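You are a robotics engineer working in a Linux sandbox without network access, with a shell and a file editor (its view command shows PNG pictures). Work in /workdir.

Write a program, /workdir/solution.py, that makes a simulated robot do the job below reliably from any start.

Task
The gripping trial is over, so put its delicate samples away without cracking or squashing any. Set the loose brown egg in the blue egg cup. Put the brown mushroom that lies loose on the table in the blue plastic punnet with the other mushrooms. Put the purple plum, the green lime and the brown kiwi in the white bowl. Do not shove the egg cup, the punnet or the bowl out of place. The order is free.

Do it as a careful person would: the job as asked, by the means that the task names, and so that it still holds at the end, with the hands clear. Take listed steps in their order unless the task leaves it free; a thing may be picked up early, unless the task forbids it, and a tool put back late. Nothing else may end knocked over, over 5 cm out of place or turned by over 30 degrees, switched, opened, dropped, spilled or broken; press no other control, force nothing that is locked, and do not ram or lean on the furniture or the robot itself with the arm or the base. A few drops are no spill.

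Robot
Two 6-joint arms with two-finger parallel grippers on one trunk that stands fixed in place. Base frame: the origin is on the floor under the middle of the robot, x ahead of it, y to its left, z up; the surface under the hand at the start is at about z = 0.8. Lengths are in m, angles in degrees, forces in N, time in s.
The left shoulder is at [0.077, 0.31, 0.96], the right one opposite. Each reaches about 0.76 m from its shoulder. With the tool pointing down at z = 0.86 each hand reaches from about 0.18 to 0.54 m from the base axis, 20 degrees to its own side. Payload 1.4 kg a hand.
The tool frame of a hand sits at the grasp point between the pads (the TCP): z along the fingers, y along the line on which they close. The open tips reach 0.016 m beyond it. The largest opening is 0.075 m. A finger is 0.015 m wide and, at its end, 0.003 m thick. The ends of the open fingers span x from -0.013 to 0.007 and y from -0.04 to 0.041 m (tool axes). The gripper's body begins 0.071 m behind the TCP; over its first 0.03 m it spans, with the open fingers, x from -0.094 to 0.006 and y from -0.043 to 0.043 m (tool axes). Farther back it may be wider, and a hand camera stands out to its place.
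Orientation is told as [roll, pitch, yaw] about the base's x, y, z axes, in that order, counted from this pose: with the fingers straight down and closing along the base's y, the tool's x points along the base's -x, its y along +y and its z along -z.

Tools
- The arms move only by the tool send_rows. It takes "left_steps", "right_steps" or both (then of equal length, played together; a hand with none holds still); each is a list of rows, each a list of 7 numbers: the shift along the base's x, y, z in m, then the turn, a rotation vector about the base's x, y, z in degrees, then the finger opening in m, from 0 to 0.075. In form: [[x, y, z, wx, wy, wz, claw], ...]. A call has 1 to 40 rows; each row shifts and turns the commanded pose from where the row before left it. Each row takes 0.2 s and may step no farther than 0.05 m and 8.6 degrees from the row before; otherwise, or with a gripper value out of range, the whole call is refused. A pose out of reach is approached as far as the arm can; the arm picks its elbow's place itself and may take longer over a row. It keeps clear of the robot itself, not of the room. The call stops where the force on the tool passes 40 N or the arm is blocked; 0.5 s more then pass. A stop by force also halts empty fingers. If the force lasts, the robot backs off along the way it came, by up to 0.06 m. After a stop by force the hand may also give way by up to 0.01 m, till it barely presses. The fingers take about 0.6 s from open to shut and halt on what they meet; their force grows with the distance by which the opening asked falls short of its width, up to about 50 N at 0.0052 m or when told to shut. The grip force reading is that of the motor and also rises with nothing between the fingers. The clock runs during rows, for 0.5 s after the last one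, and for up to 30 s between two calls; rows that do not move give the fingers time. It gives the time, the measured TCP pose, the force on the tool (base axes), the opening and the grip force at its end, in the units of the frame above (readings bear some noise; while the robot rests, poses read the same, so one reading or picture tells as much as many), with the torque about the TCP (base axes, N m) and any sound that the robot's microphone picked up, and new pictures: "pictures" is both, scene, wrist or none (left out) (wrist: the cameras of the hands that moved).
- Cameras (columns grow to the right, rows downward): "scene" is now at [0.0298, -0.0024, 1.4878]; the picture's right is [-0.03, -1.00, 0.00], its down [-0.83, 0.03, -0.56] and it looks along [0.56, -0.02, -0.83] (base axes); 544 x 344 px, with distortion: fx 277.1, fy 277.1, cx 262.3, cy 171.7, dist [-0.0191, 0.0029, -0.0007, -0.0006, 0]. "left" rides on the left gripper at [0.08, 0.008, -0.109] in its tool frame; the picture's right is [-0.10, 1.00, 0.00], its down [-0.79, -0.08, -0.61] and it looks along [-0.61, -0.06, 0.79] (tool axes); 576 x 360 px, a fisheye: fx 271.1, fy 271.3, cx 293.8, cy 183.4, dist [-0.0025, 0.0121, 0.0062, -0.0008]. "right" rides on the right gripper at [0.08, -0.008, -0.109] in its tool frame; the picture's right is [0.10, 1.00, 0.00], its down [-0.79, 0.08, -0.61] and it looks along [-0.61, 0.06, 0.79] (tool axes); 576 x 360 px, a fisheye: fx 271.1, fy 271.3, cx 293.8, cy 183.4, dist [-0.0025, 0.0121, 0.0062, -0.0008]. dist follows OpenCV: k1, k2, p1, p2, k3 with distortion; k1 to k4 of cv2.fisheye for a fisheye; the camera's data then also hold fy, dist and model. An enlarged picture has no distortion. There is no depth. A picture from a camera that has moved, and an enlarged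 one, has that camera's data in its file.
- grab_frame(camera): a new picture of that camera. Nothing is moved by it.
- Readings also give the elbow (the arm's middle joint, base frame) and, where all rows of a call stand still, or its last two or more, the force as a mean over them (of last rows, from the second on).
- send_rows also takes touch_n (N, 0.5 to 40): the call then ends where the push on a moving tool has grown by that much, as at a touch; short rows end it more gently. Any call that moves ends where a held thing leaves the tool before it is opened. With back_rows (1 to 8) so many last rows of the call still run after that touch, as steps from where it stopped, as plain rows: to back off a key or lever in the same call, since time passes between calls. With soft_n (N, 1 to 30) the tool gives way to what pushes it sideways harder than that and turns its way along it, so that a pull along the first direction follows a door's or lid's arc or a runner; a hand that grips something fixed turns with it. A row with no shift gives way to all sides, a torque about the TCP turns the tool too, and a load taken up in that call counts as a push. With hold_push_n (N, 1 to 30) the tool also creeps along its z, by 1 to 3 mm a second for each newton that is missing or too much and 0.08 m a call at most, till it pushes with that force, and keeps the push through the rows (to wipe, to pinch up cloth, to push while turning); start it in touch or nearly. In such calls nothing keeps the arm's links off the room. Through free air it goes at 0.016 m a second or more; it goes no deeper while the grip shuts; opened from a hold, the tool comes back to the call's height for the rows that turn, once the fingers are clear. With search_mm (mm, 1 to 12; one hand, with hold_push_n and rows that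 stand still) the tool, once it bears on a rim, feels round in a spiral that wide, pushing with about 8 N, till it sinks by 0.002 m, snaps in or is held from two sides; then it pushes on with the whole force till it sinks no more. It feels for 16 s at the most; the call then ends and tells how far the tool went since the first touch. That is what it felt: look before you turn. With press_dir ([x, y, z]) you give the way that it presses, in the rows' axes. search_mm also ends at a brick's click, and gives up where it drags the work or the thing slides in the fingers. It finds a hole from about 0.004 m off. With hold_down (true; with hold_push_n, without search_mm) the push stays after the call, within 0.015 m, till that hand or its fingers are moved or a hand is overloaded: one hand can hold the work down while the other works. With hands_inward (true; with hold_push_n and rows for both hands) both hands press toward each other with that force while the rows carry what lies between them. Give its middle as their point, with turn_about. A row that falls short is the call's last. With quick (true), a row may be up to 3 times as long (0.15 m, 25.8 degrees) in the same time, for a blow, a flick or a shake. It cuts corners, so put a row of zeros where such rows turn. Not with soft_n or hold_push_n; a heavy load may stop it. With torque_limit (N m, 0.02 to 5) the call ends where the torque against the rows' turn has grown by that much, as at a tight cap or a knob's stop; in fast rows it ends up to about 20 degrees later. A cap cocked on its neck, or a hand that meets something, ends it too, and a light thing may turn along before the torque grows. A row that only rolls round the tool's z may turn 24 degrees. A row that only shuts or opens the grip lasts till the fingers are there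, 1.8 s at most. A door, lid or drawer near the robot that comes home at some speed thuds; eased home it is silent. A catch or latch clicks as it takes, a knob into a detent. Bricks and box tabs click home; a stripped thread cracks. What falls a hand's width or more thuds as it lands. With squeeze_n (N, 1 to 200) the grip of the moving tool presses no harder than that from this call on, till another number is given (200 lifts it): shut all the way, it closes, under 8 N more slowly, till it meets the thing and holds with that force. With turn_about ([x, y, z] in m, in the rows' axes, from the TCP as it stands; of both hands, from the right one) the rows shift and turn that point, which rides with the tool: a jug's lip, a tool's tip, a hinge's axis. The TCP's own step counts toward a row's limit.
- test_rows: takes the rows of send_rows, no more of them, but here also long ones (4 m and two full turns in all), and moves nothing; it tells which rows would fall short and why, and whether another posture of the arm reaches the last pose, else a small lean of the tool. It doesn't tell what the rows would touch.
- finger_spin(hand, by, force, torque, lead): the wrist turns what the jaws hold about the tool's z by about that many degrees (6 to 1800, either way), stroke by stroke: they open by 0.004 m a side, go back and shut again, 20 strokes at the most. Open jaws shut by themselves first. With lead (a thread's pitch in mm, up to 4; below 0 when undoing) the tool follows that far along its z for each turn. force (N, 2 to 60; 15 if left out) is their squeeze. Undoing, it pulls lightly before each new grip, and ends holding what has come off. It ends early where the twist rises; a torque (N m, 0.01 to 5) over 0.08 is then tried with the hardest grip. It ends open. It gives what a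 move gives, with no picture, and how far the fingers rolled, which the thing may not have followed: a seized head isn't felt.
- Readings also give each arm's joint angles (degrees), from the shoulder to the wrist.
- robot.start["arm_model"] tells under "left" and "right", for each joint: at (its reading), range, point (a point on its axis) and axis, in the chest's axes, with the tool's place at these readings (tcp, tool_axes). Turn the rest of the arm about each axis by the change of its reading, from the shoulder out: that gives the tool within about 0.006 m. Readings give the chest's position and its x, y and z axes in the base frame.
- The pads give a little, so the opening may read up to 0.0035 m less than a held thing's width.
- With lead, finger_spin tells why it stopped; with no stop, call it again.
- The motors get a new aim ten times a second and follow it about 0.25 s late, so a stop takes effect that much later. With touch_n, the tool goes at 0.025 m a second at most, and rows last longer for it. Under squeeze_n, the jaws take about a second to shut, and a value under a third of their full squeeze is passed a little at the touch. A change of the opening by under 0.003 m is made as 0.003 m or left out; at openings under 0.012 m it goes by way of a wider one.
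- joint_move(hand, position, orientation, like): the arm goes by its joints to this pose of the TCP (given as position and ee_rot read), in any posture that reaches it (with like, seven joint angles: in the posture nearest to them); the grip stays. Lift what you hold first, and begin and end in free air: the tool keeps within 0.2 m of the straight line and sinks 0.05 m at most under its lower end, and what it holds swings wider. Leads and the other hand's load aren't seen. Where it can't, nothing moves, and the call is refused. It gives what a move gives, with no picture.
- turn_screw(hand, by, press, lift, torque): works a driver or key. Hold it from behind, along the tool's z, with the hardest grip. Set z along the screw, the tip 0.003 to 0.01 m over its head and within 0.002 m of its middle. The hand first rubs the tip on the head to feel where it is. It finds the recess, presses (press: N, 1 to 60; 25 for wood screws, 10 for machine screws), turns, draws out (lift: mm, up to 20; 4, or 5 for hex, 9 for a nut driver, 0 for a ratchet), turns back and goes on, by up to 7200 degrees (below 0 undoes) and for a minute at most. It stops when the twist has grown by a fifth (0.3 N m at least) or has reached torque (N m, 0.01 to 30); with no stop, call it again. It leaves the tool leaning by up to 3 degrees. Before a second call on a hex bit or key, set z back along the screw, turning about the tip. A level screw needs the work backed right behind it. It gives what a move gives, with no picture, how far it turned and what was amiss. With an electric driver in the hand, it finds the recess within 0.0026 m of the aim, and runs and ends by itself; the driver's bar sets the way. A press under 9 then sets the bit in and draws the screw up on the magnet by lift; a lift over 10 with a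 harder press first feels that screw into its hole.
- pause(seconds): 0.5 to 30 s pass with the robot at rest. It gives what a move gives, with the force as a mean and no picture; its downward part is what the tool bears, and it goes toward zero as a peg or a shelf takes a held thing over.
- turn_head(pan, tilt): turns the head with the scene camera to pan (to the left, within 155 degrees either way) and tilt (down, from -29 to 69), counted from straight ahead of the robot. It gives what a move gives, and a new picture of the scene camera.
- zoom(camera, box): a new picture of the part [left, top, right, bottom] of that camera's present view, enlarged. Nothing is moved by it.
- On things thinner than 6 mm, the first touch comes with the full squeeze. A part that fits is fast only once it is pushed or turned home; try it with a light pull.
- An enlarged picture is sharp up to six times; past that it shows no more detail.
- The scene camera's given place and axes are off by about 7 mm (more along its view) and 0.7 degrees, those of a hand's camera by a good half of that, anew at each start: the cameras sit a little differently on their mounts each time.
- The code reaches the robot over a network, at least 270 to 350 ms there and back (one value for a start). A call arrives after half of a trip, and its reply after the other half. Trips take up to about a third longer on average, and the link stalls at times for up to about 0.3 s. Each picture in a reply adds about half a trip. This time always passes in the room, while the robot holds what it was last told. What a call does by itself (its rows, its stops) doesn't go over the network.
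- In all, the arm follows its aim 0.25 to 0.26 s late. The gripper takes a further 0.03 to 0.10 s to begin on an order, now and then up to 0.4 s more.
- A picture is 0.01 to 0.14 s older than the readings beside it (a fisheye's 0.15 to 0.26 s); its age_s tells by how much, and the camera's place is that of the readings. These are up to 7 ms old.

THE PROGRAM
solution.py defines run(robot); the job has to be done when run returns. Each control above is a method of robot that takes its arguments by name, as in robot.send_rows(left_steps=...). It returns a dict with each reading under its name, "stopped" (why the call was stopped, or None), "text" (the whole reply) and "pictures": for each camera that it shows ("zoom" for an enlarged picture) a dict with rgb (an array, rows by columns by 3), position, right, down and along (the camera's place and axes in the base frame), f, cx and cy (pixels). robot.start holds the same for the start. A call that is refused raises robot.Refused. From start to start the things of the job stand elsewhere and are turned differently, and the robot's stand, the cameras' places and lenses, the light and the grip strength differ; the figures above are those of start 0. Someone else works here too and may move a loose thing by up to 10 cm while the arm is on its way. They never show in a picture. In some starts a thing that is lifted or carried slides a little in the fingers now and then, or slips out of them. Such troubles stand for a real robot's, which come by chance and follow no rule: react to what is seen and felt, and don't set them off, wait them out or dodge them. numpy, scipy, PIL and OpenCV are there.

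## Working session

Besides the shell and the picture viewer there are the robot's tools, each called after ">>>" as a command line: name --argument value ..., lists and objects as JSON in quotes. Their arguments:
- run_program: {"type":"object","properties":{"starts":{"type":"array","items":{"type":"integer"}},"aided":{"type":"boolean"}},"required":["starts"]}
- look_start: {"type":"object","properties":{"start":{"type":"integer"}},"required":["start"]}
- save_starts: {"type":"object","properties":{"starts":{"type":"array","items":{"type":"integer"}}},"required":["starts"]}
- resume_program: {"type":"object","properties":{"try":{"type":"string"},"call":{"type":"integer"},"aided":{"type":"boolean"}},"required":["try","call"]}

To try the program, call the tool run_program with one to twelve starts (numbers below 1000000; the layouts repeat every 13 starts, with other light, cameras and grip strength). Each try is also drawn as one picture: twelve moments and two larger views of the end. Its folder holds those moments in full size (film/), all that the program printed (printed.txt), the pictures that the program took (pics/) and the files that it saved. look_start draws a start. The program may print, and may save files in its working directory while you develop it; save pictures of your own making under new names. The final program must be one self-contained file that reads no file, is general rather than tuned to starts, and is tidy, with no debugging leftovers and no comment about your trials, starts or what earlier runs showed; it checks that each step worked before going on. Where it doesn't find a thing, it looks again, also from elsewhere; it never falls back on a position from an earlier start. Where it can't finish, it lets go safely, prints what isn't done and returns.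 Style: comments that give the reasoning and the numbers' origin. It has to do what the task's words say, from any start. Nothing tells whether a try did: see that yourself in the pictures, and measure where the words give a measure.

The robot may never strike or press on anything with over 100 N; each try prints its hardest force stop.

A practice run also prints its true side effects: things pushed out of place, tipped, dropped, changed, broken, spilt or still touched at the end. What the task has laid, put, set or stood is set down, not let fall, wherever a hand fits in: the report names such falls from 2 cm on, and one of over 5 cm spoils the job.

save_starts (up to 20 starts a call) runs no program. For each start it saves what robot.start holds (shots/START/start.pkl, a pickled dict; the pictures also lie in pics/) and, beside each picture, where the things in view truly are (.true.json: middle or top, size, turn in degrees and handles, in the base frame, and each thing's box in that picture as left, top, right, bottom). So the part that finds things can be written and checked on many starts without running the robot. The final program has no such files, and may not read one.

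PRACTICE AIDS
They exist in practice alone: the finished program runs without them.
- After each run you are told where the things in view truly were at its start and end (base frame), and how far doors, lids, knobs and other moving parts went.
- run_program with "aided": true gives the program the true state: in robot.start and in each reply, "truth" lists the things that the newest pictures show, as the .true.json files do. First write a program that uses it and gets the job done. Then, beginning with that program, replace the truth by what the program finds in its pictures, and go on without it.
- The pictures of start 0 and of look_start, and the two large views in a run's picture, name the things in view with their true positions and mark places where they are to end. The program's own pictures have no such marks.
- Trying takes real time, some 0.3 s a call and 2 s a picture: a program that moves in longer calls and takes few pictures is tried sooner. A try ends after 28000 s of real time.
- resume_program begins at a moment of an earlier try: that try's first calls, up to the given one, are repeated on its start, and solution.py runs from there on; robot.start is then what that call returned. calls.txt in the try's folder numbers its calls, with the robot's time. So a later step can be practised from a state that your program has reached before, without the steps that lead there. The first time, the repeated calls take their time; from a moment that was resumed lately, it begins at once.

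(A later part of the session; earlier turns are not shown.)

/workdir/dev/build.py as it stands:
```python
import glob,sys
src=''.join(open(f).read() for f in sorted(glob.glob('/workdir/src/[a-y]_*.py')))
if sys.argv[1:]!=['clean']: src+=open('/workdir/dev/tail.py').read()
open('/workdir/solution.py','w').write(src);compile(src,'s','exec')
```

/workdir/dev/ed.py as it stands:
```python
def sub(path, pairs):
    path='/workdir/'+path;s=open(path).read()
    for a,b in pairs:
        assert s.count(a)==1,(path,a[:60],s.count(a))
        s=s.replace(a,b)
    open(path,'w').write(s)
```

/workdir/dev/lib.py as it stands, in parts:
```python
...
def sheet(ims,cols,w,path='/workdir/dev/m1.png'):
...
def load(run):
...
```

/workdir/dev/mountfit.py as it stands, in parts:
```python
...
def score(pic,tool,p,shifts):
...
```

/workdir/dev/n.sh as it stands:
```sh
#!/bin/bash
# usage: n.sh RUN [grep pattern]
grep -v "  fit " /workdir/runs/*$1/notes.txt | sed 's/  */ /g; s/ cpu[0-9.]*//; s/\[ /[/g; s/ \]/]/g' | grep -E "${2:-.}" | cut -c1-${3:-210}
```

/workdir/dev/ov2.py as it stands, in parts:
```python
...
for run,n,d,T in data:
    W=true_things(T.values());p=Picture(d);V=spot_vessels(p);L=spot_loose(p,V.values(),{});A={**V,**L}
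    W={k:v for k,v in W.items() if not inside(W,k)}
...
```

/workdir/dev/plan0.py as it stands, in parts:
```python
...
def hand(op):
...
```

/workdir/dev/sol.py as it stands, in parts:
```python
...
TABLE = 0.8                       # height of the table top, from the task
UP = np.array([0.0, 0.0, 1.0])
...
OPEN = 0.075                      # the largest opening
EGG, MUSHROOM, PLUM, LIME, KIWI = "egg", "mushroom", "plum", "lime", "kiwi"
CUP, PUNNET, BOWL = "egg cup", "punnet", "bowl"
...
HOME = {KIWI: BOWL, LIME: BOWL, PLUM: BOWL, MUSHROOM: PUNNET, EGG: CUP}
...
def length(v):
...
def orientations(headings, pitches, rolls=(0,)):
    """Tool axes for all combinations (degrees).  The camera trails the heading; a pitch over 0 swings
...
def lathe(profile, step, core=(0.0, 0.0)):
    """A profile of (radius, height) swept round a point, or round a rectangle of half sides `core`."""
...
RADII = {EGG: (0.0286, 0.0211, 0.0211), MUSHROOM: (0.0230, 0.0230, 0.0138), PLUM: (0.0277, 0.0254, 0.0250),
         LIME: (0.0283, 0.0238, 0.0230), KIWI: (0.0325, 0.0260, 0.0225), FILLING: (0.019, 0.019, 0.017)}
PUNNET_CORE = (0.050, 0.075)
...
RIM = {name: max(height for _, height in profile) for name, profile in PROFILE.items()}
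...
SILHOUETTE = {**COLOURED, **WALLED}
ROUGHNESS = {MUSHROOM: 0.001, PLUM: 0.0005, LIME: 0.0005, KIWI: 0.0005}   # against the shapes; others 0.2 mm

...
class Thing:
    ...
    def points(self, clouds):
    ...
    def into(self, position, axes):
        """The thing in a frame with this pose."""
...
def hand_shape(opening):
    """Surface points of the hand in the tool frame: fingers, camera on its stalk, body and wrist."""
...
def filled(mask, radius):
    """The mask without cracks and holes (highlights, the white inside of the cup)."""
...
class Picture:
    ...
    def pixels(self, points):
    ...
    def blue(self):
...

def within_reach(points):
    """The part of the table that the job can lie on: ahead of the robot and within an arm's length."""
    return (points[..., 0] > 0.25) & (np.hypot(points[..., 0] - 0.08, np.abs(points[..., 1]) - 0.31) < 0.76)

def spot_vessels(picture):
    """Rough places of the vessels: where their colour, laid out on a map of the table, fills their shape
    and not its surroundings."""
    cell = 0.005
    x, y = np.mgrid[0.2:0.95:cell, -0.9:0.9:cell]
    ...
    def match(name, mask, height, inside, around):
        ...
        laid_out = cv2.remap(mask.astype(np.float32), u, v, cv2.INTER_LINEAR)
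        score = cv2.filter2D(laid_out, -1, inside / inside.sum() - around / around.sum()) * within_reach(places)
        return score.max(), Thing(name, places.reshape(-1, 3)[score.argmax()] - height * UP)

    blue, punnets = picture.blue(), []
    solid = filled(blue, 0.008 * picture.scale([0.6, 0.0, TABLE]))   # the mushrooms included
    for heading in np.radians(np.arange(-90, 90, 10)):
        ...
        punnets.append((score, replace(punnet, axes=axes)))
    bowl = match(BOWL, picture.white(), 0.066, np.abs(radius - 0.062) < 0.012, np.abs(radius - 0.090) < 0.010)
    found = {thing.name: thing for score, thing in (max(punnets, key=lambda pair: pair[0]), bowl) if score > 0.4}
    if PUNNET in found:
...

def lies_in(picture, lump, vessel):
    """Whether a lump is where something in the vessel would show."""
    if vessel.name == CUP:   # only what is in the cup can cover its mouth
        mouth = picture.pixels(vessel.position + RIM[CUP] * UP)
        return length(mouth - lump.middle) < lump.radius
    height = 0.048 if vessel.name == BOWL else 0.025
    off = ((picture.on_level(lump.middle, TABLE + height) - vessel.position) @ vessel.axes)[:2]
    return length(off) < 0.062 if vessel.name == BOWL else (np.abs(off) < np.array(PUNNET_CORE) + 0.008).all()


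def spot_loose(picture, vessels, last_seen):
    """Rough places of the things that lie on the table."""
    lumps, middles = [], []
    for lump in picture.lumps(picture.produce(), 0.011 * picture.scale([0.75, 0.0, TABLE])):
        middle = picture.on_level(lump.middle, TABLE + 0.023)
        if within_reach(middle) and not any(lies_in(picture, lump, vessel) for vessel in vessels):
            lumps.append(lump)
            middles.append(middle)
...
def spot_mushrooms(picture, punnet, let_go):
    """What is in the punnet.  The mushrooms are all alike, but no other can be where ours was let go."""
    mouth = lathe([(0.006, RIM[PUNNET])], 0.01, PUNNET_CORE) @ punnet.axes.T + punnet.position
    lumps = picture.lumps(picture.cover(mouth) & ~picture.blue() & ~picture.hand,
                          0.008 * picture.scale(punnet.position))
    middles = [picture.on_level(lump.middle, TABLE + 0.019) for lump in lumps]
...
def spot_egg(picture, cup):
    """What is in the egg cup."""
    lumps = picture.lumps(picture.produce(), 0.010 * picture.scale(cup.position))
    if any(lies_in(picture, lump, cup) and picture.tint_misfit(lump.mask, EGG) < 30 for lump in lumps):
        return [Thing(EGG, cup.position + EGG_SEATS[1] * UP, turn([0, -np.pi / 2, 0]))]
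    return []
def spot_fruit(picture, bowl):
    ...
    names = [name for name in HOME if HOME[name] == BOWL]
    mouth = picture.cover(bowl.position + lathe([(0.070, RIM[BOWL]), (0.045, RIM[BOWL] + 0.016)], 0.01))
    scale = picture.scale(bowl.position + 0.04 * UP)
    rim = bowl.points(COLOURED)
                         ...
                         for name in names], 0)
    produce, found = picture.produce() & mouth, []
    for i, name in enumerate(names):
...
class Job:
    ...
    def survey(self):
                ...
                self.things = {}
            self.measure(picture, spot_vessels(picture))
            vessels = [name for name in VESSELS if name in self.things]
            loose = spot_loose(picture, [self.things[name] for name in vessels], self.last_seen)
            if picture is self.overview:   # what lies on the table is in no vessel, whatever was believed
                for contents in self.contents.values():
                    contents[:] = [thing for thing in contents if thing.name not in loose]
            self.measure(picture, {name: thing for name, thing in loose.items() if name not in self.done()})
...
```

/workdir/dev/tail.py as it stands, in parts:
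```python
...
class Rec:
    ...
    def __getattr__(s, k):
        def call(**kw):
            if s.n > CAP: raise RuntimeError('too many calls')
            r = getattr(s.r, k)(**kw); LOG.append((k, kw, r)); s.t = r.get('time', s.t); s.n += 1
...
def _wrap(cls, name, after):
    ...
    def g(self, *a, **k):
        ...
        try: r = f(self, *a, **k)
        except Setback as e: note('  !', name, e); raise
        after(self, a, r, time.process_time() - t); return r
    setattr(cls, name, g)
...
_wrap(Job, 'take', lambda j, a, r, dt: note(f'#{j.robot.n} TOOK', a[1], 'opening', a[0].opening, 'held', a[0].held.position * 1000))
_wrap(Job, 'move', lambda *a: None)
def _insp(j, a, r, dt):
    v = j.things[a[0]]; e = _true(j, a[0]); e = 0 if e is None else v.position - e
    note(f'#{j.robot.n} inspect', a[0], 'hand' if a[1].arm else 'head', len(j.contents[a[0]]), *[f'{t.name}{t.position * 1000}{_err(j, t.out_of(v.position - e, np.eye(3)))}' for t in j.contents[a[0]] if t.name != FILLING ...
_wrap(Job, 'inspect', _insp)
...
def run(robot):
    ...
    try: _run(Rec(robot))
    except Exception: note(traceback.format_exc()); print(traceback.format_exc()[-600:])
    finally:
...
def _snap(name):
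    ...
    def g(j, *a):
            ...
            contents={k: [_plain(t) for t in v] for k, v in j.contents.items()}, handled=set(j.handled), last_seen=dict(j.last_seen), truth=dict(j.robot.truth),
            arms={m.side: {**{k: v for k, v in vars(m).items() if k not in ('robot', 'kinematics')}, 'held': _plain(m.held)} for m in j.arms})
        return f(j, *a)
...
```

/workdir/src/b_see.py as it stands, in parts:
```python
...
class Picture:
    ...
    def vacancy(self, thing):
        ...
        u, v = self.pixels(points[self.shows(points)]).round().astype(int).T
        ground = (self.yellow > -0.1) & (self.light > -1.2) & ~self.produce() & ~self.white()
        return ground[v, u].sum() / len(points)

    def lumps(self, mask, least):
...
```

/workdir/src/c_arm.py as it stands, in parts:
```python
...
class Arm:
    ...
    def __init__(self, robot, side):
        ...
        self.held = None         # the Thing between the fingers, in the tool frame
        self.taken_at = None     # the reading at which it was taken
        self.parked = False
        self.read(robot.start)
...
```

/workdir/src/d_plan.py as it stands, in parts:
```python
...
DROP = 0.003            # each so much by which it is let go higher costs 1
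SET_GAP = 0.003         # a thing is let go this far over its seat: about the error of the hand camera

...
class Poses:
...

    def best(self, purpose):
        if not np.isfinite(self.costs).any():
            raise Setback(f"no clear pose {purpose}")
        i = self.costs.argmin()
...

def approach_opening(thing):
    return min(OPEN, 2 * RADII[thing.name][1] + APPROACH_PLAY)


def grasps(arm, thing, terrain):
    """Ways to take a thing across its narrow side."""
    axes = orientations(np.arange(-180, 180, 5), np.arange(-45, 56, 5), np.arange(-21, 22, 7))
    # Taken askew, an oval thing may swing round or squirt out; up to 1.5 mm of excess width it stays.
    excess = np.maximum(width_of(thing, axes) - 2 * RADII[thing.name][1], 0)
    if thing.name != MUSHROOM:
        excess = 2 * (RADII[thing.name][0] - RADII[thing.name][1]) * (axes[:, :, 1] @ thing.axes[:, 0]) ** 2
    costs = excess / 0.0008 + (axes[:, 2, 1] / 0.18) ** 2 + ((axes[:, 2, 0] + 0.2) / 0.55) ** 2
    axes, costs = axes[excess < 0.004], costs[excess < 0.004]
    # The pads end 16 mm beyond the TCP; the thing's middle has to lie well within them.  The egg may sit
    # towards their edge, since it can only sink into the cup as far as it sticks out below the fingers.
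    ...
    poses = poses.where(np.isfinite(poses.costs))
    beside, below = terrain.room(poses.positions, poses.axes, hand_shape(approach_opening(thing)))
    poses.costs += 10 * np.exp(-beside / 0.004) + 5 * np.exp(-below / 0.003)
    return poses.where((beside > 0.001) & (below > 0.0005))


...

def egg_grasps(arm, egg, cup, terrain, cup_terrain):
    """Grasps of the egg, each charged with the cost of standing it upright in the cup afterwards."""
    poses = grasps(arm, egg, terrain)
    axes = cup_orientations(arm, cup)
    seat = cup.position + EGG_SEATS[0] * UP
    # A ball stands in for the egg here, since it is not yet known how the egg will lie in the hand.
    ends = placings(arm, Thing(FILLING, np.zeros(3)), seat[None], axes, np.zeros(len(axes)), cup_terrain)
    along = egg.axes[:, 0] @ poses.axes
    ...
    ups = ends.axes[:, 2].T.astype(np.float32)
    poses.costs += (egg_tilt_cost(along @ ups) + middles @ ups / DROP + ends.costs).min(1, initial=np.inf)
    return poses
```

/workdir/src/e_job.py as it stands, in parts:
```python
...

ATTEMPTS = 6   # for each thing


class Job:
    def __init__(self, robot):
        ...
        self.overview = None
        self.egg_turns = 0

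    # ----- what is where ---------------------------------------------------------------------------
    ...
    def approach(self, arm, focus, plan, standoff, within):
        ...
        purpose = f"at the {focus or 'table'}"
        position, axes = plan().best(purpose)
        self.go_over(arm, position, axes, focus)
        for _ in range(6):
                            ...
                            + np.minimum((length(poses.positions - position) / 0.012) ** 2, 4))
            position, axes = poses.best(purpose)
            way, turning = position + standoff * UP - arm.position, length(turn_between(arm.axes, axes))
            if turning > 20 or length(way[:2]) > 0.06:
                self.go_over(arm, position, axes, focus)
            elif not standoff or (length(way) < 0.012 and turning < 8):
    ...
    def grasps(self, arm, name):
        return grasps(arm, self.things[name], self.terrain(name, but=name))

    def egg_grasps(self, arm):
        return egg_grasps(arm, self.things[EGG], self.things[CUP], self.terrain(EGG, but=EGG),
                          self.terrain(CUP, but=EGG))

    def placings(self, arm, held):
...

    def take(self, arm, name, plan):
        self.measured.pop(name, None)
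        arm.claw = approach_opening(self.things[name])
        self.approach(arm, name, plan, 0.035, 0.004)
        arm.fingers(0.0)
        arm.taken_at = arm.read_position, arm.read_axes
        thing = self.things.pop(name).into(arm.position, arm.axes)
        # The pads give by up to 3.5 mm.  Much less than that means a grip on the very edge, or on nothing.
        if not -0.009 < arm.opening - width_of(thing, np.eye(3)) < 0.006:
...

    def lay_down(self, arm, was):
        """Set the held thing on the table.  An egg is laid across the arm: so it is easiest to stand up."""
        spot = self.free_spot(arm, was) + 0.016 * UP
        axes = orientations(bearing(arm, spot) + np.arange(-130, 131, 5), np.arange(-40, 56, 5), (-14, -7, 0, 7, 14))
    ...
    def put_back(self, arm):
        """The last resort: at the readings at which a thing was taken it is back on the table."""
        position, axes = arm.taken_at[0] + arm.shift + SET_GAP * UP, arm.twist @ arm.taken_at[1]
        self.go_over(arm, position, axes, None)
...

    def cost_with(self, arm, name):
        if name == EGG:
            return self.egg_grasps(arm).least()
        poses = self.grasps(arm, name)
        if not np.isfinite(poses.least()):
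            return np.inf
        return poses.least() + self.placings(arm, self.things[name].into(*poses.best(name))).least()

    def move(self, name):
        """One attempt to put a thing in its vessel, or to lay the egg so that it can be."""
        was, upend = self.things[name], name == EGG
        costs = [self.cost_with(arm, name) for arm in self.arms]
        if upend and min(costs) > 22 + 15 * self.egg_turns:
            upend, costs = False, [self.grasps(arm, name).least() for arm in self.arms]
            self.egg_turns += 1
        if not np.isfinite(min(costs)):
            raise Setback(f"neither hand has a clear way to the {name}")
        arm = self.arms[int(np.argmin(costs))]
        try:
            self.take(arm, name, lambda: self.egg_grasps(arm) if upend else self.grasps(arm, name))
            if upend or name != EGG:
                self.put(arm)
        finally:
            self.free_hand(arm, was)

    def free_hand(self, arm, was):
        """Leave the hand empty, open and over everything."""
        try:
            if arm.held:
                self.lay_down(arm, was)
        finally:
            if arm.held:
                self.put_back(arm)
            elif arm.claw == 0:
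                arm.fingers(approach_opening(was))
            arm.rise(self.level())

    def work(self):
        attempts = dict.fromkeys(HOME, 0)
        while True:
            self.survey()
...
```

View /workdir/dev/m1.png

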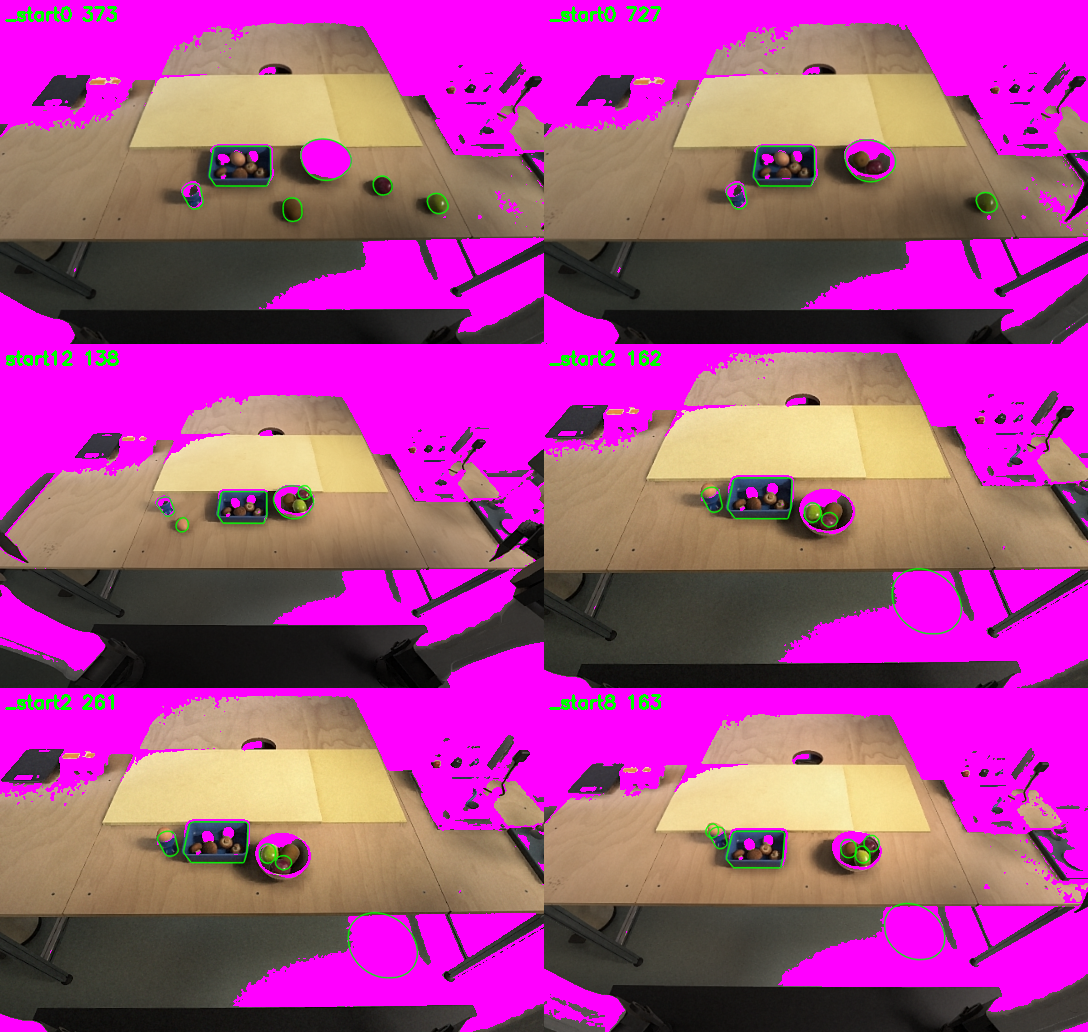

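```bash
cd /workdir/dev; python - <<'EOF'
from ed import sub
sub('src/e_job.py',[
("""def spot_vessels(picture):
    \"\"\"Rough places of the vessels: where their colour, laid out on a map of the table, fills their shape
    and not its surroundings.\"\"\"
""","""def spot_vessels(picture, last_seen):
    \"\"\"Rough places of the vessels: where their colour, laid out on a map of the table, fills their shape
    and not its surroundings.  Places near where one was seen last count for more.\"\"\"
"""),
("""* within_reach(places)
        return""","""* within_reach(places)
        if name in last_seen:
            score -= 0.2 * (length((places - last_seen[name])[..., :2]) > 0.15)
        SC[name] = score.max(), (score * (length(places - places.reshape(-1, 3)[score.argmax()]) > .1)).max()
        return"""),
("""    bowl = match(BOWL, picture.white(), 0.066, np.abs(radius - 0.062) < 0.012, np.abs(radius - 0.090) < 0.010)
""","""    full = picture.white() + 0.8 * picture.produce()   # fruit may hide half of the bowl's wall
    bowl = match(BOWL, full, 0.066, np.abs(radius - 0.062) < 0.012, np.abs(radius - 0.090) < 0.010)
"""),
("""def lies_in(picture, lump, vessel):
    \"\"\"Whether a lump is where something in the vessel would show.\"\"\"
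    if vessel.name == CUP:   # only what is in the cup can cover its mouth
        mouth = picture.pixels(vessel.position + RIM[CUP] * UP)
        return length(mouth - lump.middle) < lump.radius
    height = 0.048 if vessel.name == BOWL else 0.025
    off = ((picture.on_level(lump.middle, TABLE + height) - vessel.position) @ vessel.axes)[:2]
    return length(off) < 0.062 if vessel.name == BOWL else (np.abs(off) < np.array(PUNNET_CORE) + 0.008).all()
""","""def mouth_of(picture, vessel):
    \"\"\"Mask of where a vessel's contents show.\"\"\"
    return picture.cover(vessel.points(MOUTH))
"""),
("""    lumps, middles = [], []
    for lump in picture.lumps(picture.produce(), 0.011 * picture.scale([0.75, 0.0, TABLE])):
        middle = picture.on_level(lump.middle, TABLE + 0.023)
        if within_reach(middle) and not any(lies_in(picture, lump, vessel) for vessel in vessels):
""","""    lumps, middles, mouths = [], [], [picture.cover(vessel.points(MOUTH)) for vessel in vessels]
    for lump in picture.lumps(picture.produce(), 0.011 * picture.scale([0.75, 0.0, TABLE])):
        middle = picture.on_level(lump.middle, TABLE + 0.023)
        if within_reach(middle) and not any(mouth[tuple(lump.middle[::-1])] for mouth in mouths):
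"""),
("""def mouth_of(picture, vessel):
    \"\"\"Mask of where a vessel's contents show.\"\"\"
    return picture.cover(vessel.points(MOUTH))


""",""),
("""    mouth = lathe([(0.006, RIM[PUNNET])], 0.01, PUNNET_CORE) @ punnet.axes.T + punnet.position
    lumps = picture.lumps(picture.cover(mouth) & ~picture.blue() & ~picture.hand,
""","""    lumps = picture.lumps(picture.cover(punnet.points(MOUTH)) & ~picture.blue() & ~picture.hand,
"""),
("""    \"\"\"What is in the egg cup.\"\"\"
    lumps = picture.lumps(picture.produce(), 0.010 * picture.scale(cup.position))
    if any(lies_in(picture, lump, cup) and picture.tint_misfit(lump.mask, EGG) < 30 for lump in lumps):
""","""    \"\"\"What is in the egg cup.  An egg behind it could not hide the cup's white inside.\"\"\"
    inside = picture.cover(cup.position + lathe([(0.018, RIM[CUP])], 0.004))
    SC['egg'] = (inside & filled(picture.produce(), 0.003 * picture.scale(cup.position))).sum() / inside.sum()
    if (inside & filled(picture.produce(), 0.003 * picture.scale(cup.position))).sum() > 0.5 * inside.sum():
"""),
("""    mouth = picture.cover(bowl.position + lathe([(0.070, RIM[BOWL]), (0.045, RIM[BOWL] + 0.016)], 0.01))
""",""),
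("picture.produce() & mouth, []","picture.produce() & picture.cover(bowl.points(MOUTH)), []"),
("spot_vessels(picture))","spot_vessels(picture, self.last_seen))"),
("""            loose = spot_loose(picture, [self.things[name] for name in vessels], self.last_seen)
""","""            loose = spot_loose(picture, [self.things[name] for name in vessels], self.last_seen)
            # Until its vessel is found, there is no telling whether a thing is in it.
            loose = {name: thing for name, thing in loose.items() if HOME[name] in vessels}
"""),
("def within_reach(points):","SC = {}\ndef within_reach(points):"),
])
sub('src/a_base.py',[
("""ROUGHNESS =""","""# Where a vessel's contents show: its mouth, and a dome over it.
MOUTH = {BOWL: lathe([(0.072, RIM[BOWL]), (0.050, RIM[BOWL] + 0.016)], 0.01),
         CUP: lathe([(0.025, RIM[CUP]), (0.020, RIM[CUP] + 0.030)], 0.01),
         PUNNET: lathe([(0.006, RIM[PUNNET])], 0.01, PUNNET_CORE)}
ROUGHNESS ="""),
])
EOF
sed -i 's/spot_vessels(p)/spot_vessels(p,{})/' t.py v2.py ov2.py
cat > ov3.py <<'EOF'
from lib import *
import sol
data=pickle.load(open('ov.pkl','rb'));S=[]
for run,n,d,T in data: 
    p=Picture(d);spot_vessels(p,{});S.append([*sol.SC[BOWL],*sol.SC[CUP]])
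for k in range(40):
    r=pickle.load(open(f'/workdir/shots/{k}/start.pkl','rb'));spot_vessels(Picture(r['pictures']['scene']),{});S.append([*sol.SC[BOWL],*sol.SC[CUP]])
S=np.array(S)*100;print(np.percentile(S[:-40],[0,5,50,95,100],axis=0));print(np.percentile(S[-40:],[0,5,50,95,100],axis=0))
EOF
python ov3.py; python ov2.py | grep -v "008_start0\|010_start1"; python t.py
```

```text
[[57.8 40.6 61.1  0. ]
 [58.8 41.2 66.4  0. ]
 [72.7 44.3 79.7  0. ]
 [98.9 48.9 84.1  0. ]
 [99.6 51.  84.4  9.2]]
[[78.6 39.2  0.   0. ]
 [91.5 41.1  0.   0. ]
 [96.7 48.5 74.1  0. ]
 [98.8 57.3 83.7  0. ]
 [99.2 64.6 85.2  2.9]]
0 plum:MISS
1 punne:-27,-14 egg c:MISS egg:-28,-21
2 plum:MISS
3 egg c:MISS
6 lime:MISS
11 plum:MISS
13 lime:MISS plum:MISS
14 egg c:MISS
15 plum:MISS
16 egg c:MISS
19 lime:MISS
24 plum:MISS
26 lime:MISS plum:MISS
27 egg c:MISS lime:36,5 plum:30,7
28 kiwi:28,1 plum:MISS
29 egg c:MISS
31 egg c:22,18
32 lime:MISS
33 egg c:28,-4
35 bowl:-24,14 plum:-22,21
36 plum:21,-25
37 plum:MISS
38 plum:32,-12
39 lime:MISS plum:MISS
```

```bash
cd /workdir; dev/n.sh 011_start11 . 170 | head -14; dev/n.sh 011_start11 'egg|neither' 170 | tail -22; cd dev; python - <<'EOF'
from lib import *
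log=load('011_start11')
print([(n,k,kw.get('box')) for n,(k,kw,r) in enumerate(log[:16])])
for t in log[5][2]['truth']:
    if t['name'] in('egg','mushroom punnet','egg cup'): print(t)
ims=[log[n][2]['pictures']['zoom']['rgb'][...,::-1] for n in range(16) if log[n][0]=='zoom']
sheet(ims,4,270)
EOF
```

```text
#14 inspect punnet head 6
#15 inspect bowl head 0
#16 inspect egg cup head 0
#16 t=12 SURVEY done [] {'punnet': 6, 'bowl': 0, 'egg cup': 0}
 punnet [582.5 61.3 800.] h1/d-0 err[-5.5 -7.7 0.]
 bowl [577.3 -168.3 800.] h0/d-0 err[-0.7 -8.3 0.]
 egg cup [592.9 281.8 800.] h0/d-0 err[-7.1 -8.2 -0.]
 kiwi [445.3 -164.7 822.4] h17/d-1 err[-2.7 -8.7 -0.6]
 lime [457.1 -354.9 822.9] h40/d0 err[1.1 -10.9 -1.1]
 plum [565.3 -423.4 823.7] h156/d-1 err[4.3 -12.4 -3.3]
 mushroom [466.8 101.6 826.] h-0/d-6 err[-7.2 -9.4 -0.]
 egg [612. 179.5 820.4] h-13/d11 err[-1. -2.5 -4.6]
 cost left kiwi 19.5
 cost right kiwi 6.3
 ! move neither hand has a clear way to the egg
#118 t=204 SURVEY done ['kiwi', 'lime', 'mushroom', 'plum'] {'punnet': 8, 'bowl': 3, 'egg cup': 0}
 cost left egg inf
 cost right egg inf
 ! move neither hand has a clear way to the egg
#119 t=207 SURVEY done ['kiwi', 'lime', 'mushroom', 'plum'] {'punnet': 8, 'bowl': 3, 'egg cup': 0}
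 cost left egg inf
 cost right egg inf
 ! move neither hand has a clear way to the egg
#120 t=209 SURVEY done ['kiwi', 'lime', 'mushroom', 'plum'] {'punnet': 8, 'bowl': 3, 'egg cup': 0}
 cost left egg inf
 cost right egg inf
 ! move neither hand has a clear way to the egg
#121 t=211 SURVEY done ['kiwi', 'lime', 'mushroom', 'plum'] {'punnet': 8, 'bowl': 3, 'egg cup': 0}
 cost left egg inf
 cost right egg inf
 ! move neither hand has a clear way to the egg
#122 t=214 SURVEY done ['kiwi', 'lime', 'mushroom', 'plum'] {'punnet': 8, 'bowl': 3, 'egg cup': 0}
 cost left egg inf
 cost right egg inf
 ! move neither hand has a clear way to the egg
#123 t=216 SURVEY done ['kiwi', 'lime', 'mushroom', 'plum'] {'punnet': 8, 'bowl': 3, 'egg cup': 0}
[(0, 'start', None), (1, 'send_rows', None), (2, 'send_rows', None), (3, 'send_rows', None), (4, 'send_rows', None), (5, 'turn_head', None), (6, 'zoom', [208, 143, 273, 188]), (7, 'zoom', [285, 137, 340, 184]), (8, 'zoom', [164, 147, 191, 177]), (9, 'zoom', [302, 185, 329, 216]), (10, 'zoom', [363, 183, 390, 210]), (11, 'zoom', [376, 156, 401, 181]), (12, 'zoom', [216, 182, 241, 205]), (13, 'zoom', [197, 148, 218, 171]), (14, 'zoom', [210, 142, 275, 187]), (15, 'zoom', [286, 138, 341, 184])]
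{'name': 'egg', 'centre': [0.613, 0.182, 0.825], 'size': [0.043, 0.043, 0.057], 'yaw': -68.0, 'tilt': 51, 'foot_top_z': [0.786, 0.865]}
{'name': 'egg cup', 'centre': [0.6, 0.29, 0.831], 'size': [0.05, 0.05, 0.062], 'yaw': 50.0, 'tilt': 0, 'foot_top_z': [0.8, 0.862]}
{'name': 'mushroom punnet', 'centre': [0.588, 0.069, 0.825], 'size': [0.18, 0.13, 0.05], 'yaw': -90.0, 'tilt': 0, 'foot_top_z': [0.8, 0.85]}
```

View /workdir/dev/m1.png

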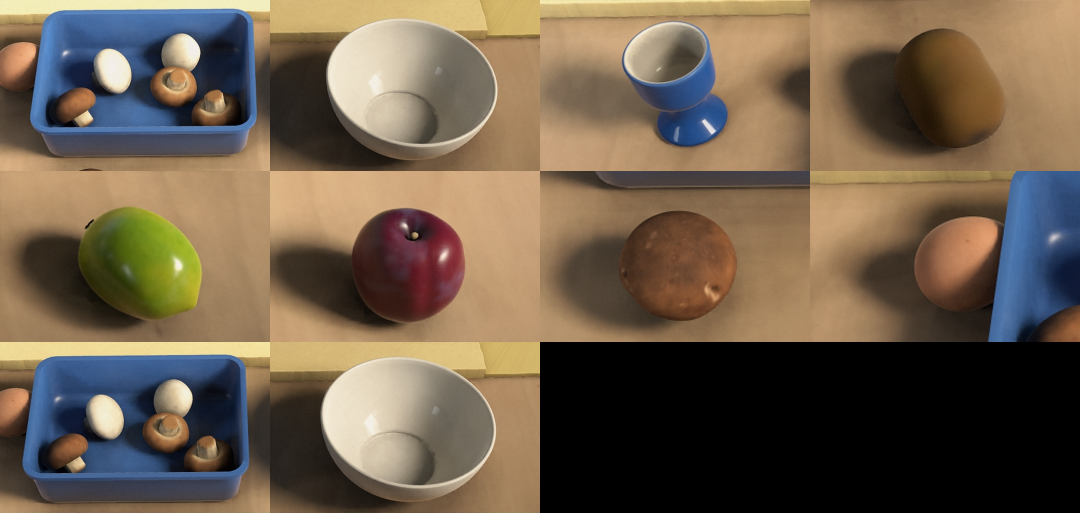

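```bash
cd /workdir/dev; python - <<'EOF'
from ed import sub
sub('src/d_plan.py',[
("""SET_GAP = 0.003 ""","""BLOCKED = 1000          # the cost of a pose that is only good for having a closer look
SET_GAP = 0.003 """),
("""    def best(self, purpose):
        if not np.isfinite(self.costs).any():
""","""    def best(self, purpose, limit=BLOCKED):
        if self.least() >= limit:
"""),
("""def approach_opening(thing):
    return min(OPEN, 2 * RADII[thing.name][1] + APPROACH_PLAY)


def grasps(arm, thing, terrain):
    \"\"\"Ways to take a thing across its narrow side.\"\"\"
    axes = orientations(np.arange(-180, 180, 5), np.arange(-45, 56, 5), np.arange(-21, 22, 7))
    # Taken askew, an oval thing may swing round or squirt out; up to 1.5 mm of excess width it stays.
    excess = np.maximum(width_of(thing, axes) - 2 * RADII[thing.name][1], 0)
    if thing.name != MUSHROOM:
        excess = 2 * (RADII[thing.name][0] - RADII[thing.name][1]) * (axes[:, :, 1] @ thing.axes[:, 0]) ** 2
    costs = excess / 0.0008 + (axes[:, 2, 1] / 0.18) ** 2 + ((axes[:, 2, 0] + 0.2) / 0.55) ** 2
    axes, costs = axes[excess < 0.004], costs[excess < 0.004]
""","""def approach_opening(thing, axes):
    radii = RADII[thing.name]
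    lengthwise = (axes[..., 1] @ thing.axes[:, 0]) ** 2 > 0.5
    return np.minimum(OPEN, 2 * np.where(lengthwise, radii[0], radii[1]) + APPROACH_PLAY)


def grasps(arm, thing, terrain):
    \"\"\"Ways to take a thing: across its narrow side or, where a neighbour leaves no room for that, by its ends.\"\"\"
    axes = orientations(np.arange(-180, 180, 5), np.arange(-45, 56, 5), np.arange(-21, 22, 7))
    # Taken askew, an oval thing may swing round or squirt out; within 1.5 mm of a true width it stays.
    long, short, _ = 2 * np.array(RADII[thing.name])
    share = (axes[:, :, 1] @ thing.axes[:, 0]) ** 2
    excess = (long - short) * np.minimum(share, 2 - 2 * share)
    if thing.name == MUSHROOM:   # it is taken by the cap's edge
        excess = 0.02 * (axes[:, :, 1] @ thing.axes[:, 2]) ** 2
    costs = (excess / 0.0008 + (long - short) * (share > 0.5) / 0.0006
             + (axes[:, 2, 1] / 0.18) ** 2 + ((axes[:, 2, 0] + 0.2) / 0.55) ** 2)
    axes, costs = axes[excess < 0.004], costs[excess < 0.004]
"""),
("""    beside, below = terrain.room(poses.positions, poses.axes, hand_shape(approach_opening(thing)))
    poses.costs += 10 * np.exp(-beside / 0.004) + 5 * np.exp(-below / 0.003)
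    return poses.where((beside > 0.001) & (below > 0.0005))
""","""    openings = approach_opening(thing, poses.axes)
    for opening in np.unique(openings):
        these = openings == opening
        beside, below = terrain.room(poses.positions[these], poses.axes[these], hand_shape(opening))
        poses.costs[these] += np.where((beside > 0.001) & (below > 0.0005), 10 * np.exp(-beside / 0.004), BLOCKED)
        poses.costs[these] += 5 * np.exp(-np.maximum(below, -0.01) / 0.003)
    return poses.where(poses.costs < poses.least() + 60)
"""),
("""def egg_grasps(arm, egg, cup, terrain, cup_terrain):
    \"\"\"Grasps of the egg, each charged with the cost of standing it upright in the cup afterwards.\"\"\"
    poses = grasps(arm, egg, terrain)
""","""def upending_costs(arm, poses, egg, cup, terrain):
    \"\"\"For each grasp of the egg, the cost of standing it upright in the cup afterwards.\"\"\"
"""),
("np.zeros(len(axes)), cup_terrain)","np.zeros(len(axes)), terrain)"),
("""    poses.costs += (egg_tilt_cost(along @ ups) + middles @ ups / DROP + ends.costs).min(1, initial=np.inf)
    return poses""","""    return (egg_tilt_cost(along @ ups) + middles @ ups / DROP + ends.costs).min(1, initial=np.inf)"""),
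])
sub('src/e_job.py',[
("        self.egg_turns = 0\n","        self.detour = DETOUR\n"),
("ATTEMPTS = 6   # for each thing\n","ATTEMPTS = 6   # for each thing\nDETOUR = 15    # the cost of laying the egg down to take it anew; it grows by as much each time\n"),
("""        position, axes = plan().best(purpose)
        self.go_over""","""        position, axes = plan().best(purpose, np.inf)
        self.go_over"""),
("""            position, axes = poses.best(purpose)
""","""            position, axes = poses.best(purpose)
            if not arm.held:
                arm.claw = approach_opening(self.things[focus], axes)
"""),
("""        return grasps(arm, self.things[name], self.terrain(name, but=name))

    def egg_grasps(self, arm):
        return egg_grasps(arm, self.things[EGG], self.things[CUP], self.terrain(EGG, but=EGG),
                          self.terrain(CUP, but=EGG))
""","""        poses = grasps(arm, self.things[name], self.terrain(name, but=name))
        if name == EGG:
            costs = upending_costs(arm, poses, self.things[EGG], self.things[CUP], self.terrain(CUP, but=EGG))
            poses.costs += np.minimum(costs, self.detour)
        return poses
"""),
("""    def take(self, arm, name, plan):
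        self.measured.pop(name, None)
        arm.claw = approach_opening(self.things[name])
        self.approach(arm, name, plan, 0.035, 0.004)
        arm.fingers(0.0)
        arm.taken_at = arm.read_position, arm.read_axes
        thing = self.things.pop(name).into(arm.position, arm.axes)
""","""    def take(self, arm, name):
        self.measured.pop(name, None)
        arm.claw = OPEN
        self.approach(arm, name, lambda: self.grasps(arm, name), 0.035, 0.004)
        arm.fingers(0.0)
        arm.taken = self.things.pop(name), arm.read_position, arm.read_axes
        thing = arm.taken[0].into(arm.position, arm.axes)
"""),
("""    def lay_down(self, arm, was):
        \"\"\"Set the held thing on the table.  An egg is laid across the arm: so it is easiest to stand up.\"\"\"
""","""    def lay_down(self, arm):
        \"\"\"Set the held thing on the table.  An egg is laid across the arm: so it is easiest to stand up.\"\"\"
        was = arm.taken[0]
"""),
("arm.taken_at[0] + arm.shift + SET_GAP * UP, arm.twist @ arm.taken_at[1]","arm.taken[1] + arm.shift + SET_GAP * UP, arm.twist @ arm.taken[2]"),
])
s=open('/workdir/src/e_job.py').read()
i=s.index("    def cost_with(self")
s=s[:i]+'''    def cost_with(self, arm, name):
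        poses = self.grasps(arm, name)
        if name == EGG or not np.isfinite(poses.least()):
            return poses.least()
        held = self.things[name].into(*poses.best(f"at the {name}", np.inf))
        return poses.least() + min(self.placings(arm, held).least(), DETOUR * 4)

    def move(self, name):
        """One attempt to put a thing in its vessel.  An egg that this grip cannot stand up stays in the hand."""
        arm = min(self.arms, key=lambda arm: self.cost_with(arm, name))
        self.take(arm, name)
        if name == EGG and self.placings(arm, arm.held).least() > self.detour + 8:
            self.detour += DETOUR
        else:
            self.put(arm)

    def free_hands(self):
        """Leave the hands empty, open and over everything."""
        for arm in self.arms:
            try:
                if arm.held:
                    self.lay_down(arm)
            finally:
                if arm.held:
                    self.put_back(arm)
            if arm.claw == 0:   # after a poor grip, which may still pinch something
                arm.fingers(min(OPEN, arm.opening + APPROACH_PLAY))
            arm.rise(self.level())

    def step(self):
        """Look at the table and try the next thing.  Returns whether there was one."""
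        self.free_hands()
        self.survey()
        waiting = [name for name in HOME if name in self.things and self.attempts[name] < ATTEMPTS]
        if waiting:
            # What has failed twice waits for the others, which may be in its way.  The egg is last by HOME's
            # order: the hand has to swing low and wide to stand it up.
            name = min(waiting, key=lambda name: self.attempts[name] // 2)
            self.attempts[name] += 1
            self.move(name)
        return bool(waiting)


def run(robot):
    job = Job(robot)
    for _ in range(len(HOME) * ATTEMPTS + 3):   # the last rounds only free the hands and look
        try:
            if not job.step():
                break
        except Exception as trouble:   # whatever it was, the safe way on is to set down what is held and look
            print(f"{trouble}; looking again")
    for name, home in HOME.items():
        print(f"the {name} is in the {home}" if name in job.done() else f"NOT DONE: the {name} is not in the {home}")
'''
s=s.replace("        self.detour = DETOUR\n","        self.attempts = dict.fromkeys(HOME, 0)\n        self.detour = DETOUR\n")
open('/workdir/src/e_job.py','w').write(s)
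sub('src/c_arm.py',[("        self.taken_at = None     # the reading at which it was taken\n","        self.taken = None        # how it lay on the table, and the reading (position, axes) at which it was taken\n")])
sub('dev/tail.py',[
("raise RuntimeError('too many calls')","raise KeyboardInterrupt('too many calls')"),
("except Exception: note(","except BaseException: note("),
("_wrap(Job, 'move', lambda *a: None)","""_step = Job.step
def step(j):
    try: return _step(j)
    except Setback as e: note('  !! step', e); raise
    except Exception: note(traceback.format_exc()); print(traceback.format_exc()[-500:]); raise
Job.step = step"""),
("not in ('robot', 'kinematics')","not in ('robot', 'kinematics', 'taken')"),
("        except Setback as e: note('  !', name, e); raise\n","        except Setback as e: note(f'#{getattr(self.robot, \"n\", 0)} !', name, e); raise\n"),
])
EOF
cat plan.py
```

```text
from lib import *
class R0:
    def __init__(s,k): s.start=pickle.load(open(f'/workdir/shots/{k}/start.pkl','rb'))
def hpr(R):
    e = Rotation.from_matrix(R @ DOWN.T).as_euler('ZXY', degrees=True); return np.array([e[0], -e[2], e[1]]).round(0).astype(int)
def truth(k):
    W={}
    for j in (k%13,k%13+13,k%13+26):
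      for t in json.load(open(f'/workdir/shots/{j}/pics/000_scene.true.json'))['things']:
        if t['name'] in NM and NM[t['name']] not in W:
            T=list(true_things([t]).values())[0];n=T.name;h=d=0
            if n==EGG: h,d=t['yaw']-90,t['tilt']-90
            elif 'corners' in t:
                c=np.array(t['corners']);e=max(c[1]-c[0],c[2]-c[1],key=np.linalg.norm);h=np.degrees(np.arctan2(e[1],e[0]));d=90*(n==PLUM)
            T.axes=Rotation.from_euler('ZY',[h,d],degrees=True).as_matrix();W[n]=T
    return W
FILL=[Thing(FILLING,np.array([x,y,19])/1000) for x,y in((-22,63),(20,35),(-25,-61),(5,-25),(42,-30))]
def job_of(k):
    job=Job(R0(k));job.things=truth(k);job.contents[PUNNET]=list(FILL);return job
if __name__=='__main__':
  for k in range(13):
    job=job_of(k);s=f'{k}'
    for name in HOME:
        if name not in job.things or HOME[name] not in job.things: s+=f' {name}?';continue
        t0=time.process_time();c=[job.cost_with(a,name) for a in job.arms];dt=time.process_time()-t0;arm=job.arms[np.argmin(c)];s+=f' | {name[:4]} {arm.side[0]}{min(c):.0f}'
        if not np.isfinite(min(c)): s+=f' g{min(job.grasps(a,name).least() for a in job.arms):.0f}';continue
        P,A=(job.egg_grasps(arm) if name==EGG else job.grasps(arm,name)).best('');held=job.things.pop(name).into(P,A)
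        P2,A2=job.placings(arm,held).best('');t=held.out_of(P2,A2).into(job.things[HOME[name]].position,np.eye(3));job.contents[HOME[name]].append(t)
        s+=f' {hpr(A) if name==EGG else hpr(A)[1]}>{hpr(A2) if name==EGG else hpr(A2)[1]} {(t.position*1000).round().astype(int)}'
    print(s,f'{dt:.1f}s')
  a=job.arms[0]
  for x,h,p in((.42,0,20),(.52,-55,35)): print(a.slack(np.array([x,.28,1.0]),orientations([h],[p])[0]))
  print(a.slack(np.array([.26,.62,.98]),orientations([55],[12])[0]))
```

```bash
cd /workdir/dev; sed -i 's/(job.egg_grasps(arm) if name==EGG else job.grasps(arm,name))/job.grasps(arm,name)/; s/        P2,A2=job.placings(arm,held).best(..);/        if job.placings(arm,held).least()>60: s+=" REGRASP";continue\n        P2,A2=job.placings(arm,held).best("");/; s/job.contents\[PUNNET\]=list(FILL)/job.contents={PUNNET:list(FILL),BOWL:[],CUP:[]}/' plan.py; python plan.py
```

```text
0 | kiwi r6 5>36 [24  6 42] | lime r10 10>28 [-30 -12  54] | plum r17 20>52 [ 24 -36  74] | mush l9 5>28 [-25  10  29] | egg l9 [80 20  0]>[-123  -58    0] [ 0  0 68] 1.4s
1 | kiwi r10 15>52 [24  6 44] | lime r12 25>44 [-30  -6  59] | plum r21 40>52 [ 12 -36  84] | mush l10 35>44 [-25  10  35] | egg l11 [-25  30   0]>[-101  -54    0] [ 0  0 71] 0.7s
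2 | kiwi r10 45>52 [24 12 48] | lime r17 50>36 [-30 -18  57] | plum r20 25>52 [-18  30  85] | mush l9 10>36 [-25  10  29] | egg l9 [-75  -5   0]>[-13  62   0] [ 0  0 70] 1.0s
3 | kiwi r13 50>52 [24 12 49] | lime r11 20>36 [-30 -18  55] | plum r20 40>52 [ 18 -36  80] | mush l9 15>36 [-20  10  30] | egg l15 [ 5 50  0]>[-106  -42   10] [ 0  0 76] 0.7s
4 | kiwi r6 20>36 [12 18 40] | lime r12 10>28 [-18 -30  59] | plum r14 15>36 [-36  24  68] | mush l6 10>12 [-25   5  28] | egg l11 [15 45  0]>[118 -54   0] [ 0  0 72] 1.3s
5 | kiwi l8 10>52 [ 24 -18  44] | lime r9 10>36 [-30   0  50] | plum r13 45>44 [12 36 61] | mush l8 10>28 [-25   0  32] | egg l9 [ 90 -15   0]>[ 6 62  0] [ 0  0 70] 1.2s
6 | kiwi r6 20>44 [24  6 41] | lime r11 15>20 [-30 -18  56] | plum r17 35>52 [-12  36  71] | mush l7 15>28 [-25   0  30] | egg l10 [-60 -10   0]>[-12  62   0] [ 0  0 70] 1.2s
7 | kiwi r9 25>52 [24  6 42] | lime r11 15>44 [-30 -12  55] | plum r19 30>52 [-6 30 81] | mush l9 15>36 [-30  10  33] | egg l11 [115 -25   0]>[16 62  0] [ 0  0 71] 1.3s
8 | kiwi r6 20>36 [18 12 40] | lime r11 5>36 [-30 -18  59] | plum r15 35>52 [ 18 -36  67] | mush l7 10>20 [-30   5  28] | egg l13 [-20  45   0]>[120 -46   0] [ 0  0 72] 1.0s
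9 | kiwi l6 25>44 [ 12 -18  40] | lime r11 5>52 [-12  36  53] | plum r13 15>12 [-36 -18  66] | mush l6 10>12 [-25   5  28] | egg l14 [-100   25    0]>[-92 -54  10] [ 0  0 72] 1.1s
10 | kiwi r8 25>52 [24  6 42] | lime r11 10>44 [-30  -6  58] | plum r20 40>52 [ 0 36 82] | mush l12 30>52 [-20  15  41] | egg l10 [100 -15   0]>[ 2 62  0] [ 0  0 70] 1.0s
11 | kiwi r6 20>44 [24  6 41] | lime r10 10>20 [-30 -18  56] | plum r16 25>52 [-12  36  72] | mush l8 15>28 [-25   0  30] | egg l24 [ 70  10 -21]>[-111  -22   10] [ 0  0 79] 0.8s
12 | kiwi r7 25>44 [18 12 40] | lime r11 5>28 [-30 -18  58] | plum r16 35>52 [ 18 -36  67] | mush l9 10>28 [-30  10  30] | egg l11 [35 45  0]>[-103  -54    0] [ 0  0 71] 0.9s
26.852481670056832
21.82714434533382
19.310407605052404
```

```bash
cd /workdir; dev/n.sh 011_start12 'egg|vacan' 200 | sed -n 1,40p; python - <<'EOF'
import pickle
S=pickle.load(open('/workdir/runs/011_start12/states.pkl','rb'));print([(n,s['call'],s['focus']) for n,s in S.items()])
EOF
```

```text
#16 inspect egg cup head 0
#16 t=11 SURVEY done [] {'punnet': 5, 'bowl': 0, 'egg cup': 0}
 egg cup [597.4 376.2 800.] h0/d-0 err[5.4 8.2 0.]
 egg [516.1 295.9 820.4] h-138/d8 err[4.1 5.9 1.4]
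#42 t=65 SURVEY done ['kiwi'] {'punnet': 5, 'bowl': 1, 'egg cup': 0}
#69 t=114 SURVEY done ['kiwi', 'lime'] {'punnet': 5, 'bowl': 2, 'egg cup': 0}
 vacancy head bowl 0.13
 vacancy head bowl 0.11
 vacancy head bowl 0.13
#93 t=157 SURVEY done ['kiwi', 'lime'] {'punnet': 5, 'bowl': 2, 'egg cup': 0}
#95 t=160 SURVEY done ['kiwi', 'lime'] {'punnet': 5, 'bowl': 2, 'egg cup': 0}
 vacancy head bowl 0.22
 vacancy head bowl 0.21
 vacancy hand egg 0.72
 ! look the egg is not where it was
 ! approach the egg is not where it was
 ! take the egg is not where it was
 ! move the egg is not where it was
#103 t=176 SURVEY done ['kiwi', 'lime'] {'punnet': 5, 'bowl': 2, 'egg cup': 0}
 vacancy head bowl 0.21
 vacancy head bowl 0.23
 vacancy head bowl 0.22
 vacancy head bowl 0.23
#127 t=224 SURVEY done ['kiwi', 'lime', 'mushroom'] {'punnet': 7, 'bowl': 2, 'egg cup': 0}
 cost left egg 10.0
 cost right egg inf
 ! look the egg is not where it was
 ! approach the egg is not where it was
 ! take the egg is not where it was
 ! move the egg is not where it was
#133 t=237 SURVEY done ['kiwi', 'lime', 'mushroom'] {'punnet': 7, 'bowl': 2, 'egg cup': 0}
 cost left egg 10.9
 cost right egg inf
 ! look the egg is not where it was
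 ! approach the egg is not where it was
 ! take the egg is not where it was
 ! move the egg is not where it was
#139 t=250 SURVEY done ['kiwi', 'lime', 'mushroom'] {'punnet': 7, 'bowl': 2, 'egg cup': 0}
#141 t=252 SURVEY done ['kiwi', 'lime', 'mushroom'] {'punnet': 7, 'bowl': 2, 'egg cup': 0}
#142 t=255 SURVEY done ['kiwi', 'lime', 'mushroom'] {'punnet': 7, 'bowl': 2, 'egg cup': 0}
[(1, 'survey', None), (18, 'look', 'kiwi'), (22, 'look', 'kiwi'), (30, 'look', 'bowl'), (37, 'look', 'bowl'), (40, 'survey', None), (44, 'look', 'lime'), (48, 'look', 'lime'), (56, 'look', 'bowl')]
```

```bash
cd /workdir/dev; python - <<'EOF'
from ed import sub
sub('src/b_see.py',[("""        ground = (self.yellow > -0.1) & (self.light > -1.2) & ~self.produce() & ~self.white()
""","""        ground = (self.yellow > -0.1) & (self.light > -1.2) & ~self.produce() & ~self.white()
        ground &= self.rgb[..., 0] < 235   # where red is clipped, the egg looks like wood
""")])
sub('dev/tail.py',[("len(j.contents[a[0]]), *[","len(j.contents[a[0]]), a[0] == CUP and round(SC['egg'], 2), *[")])
EOF
python build.py
```

```text
(no output)
```

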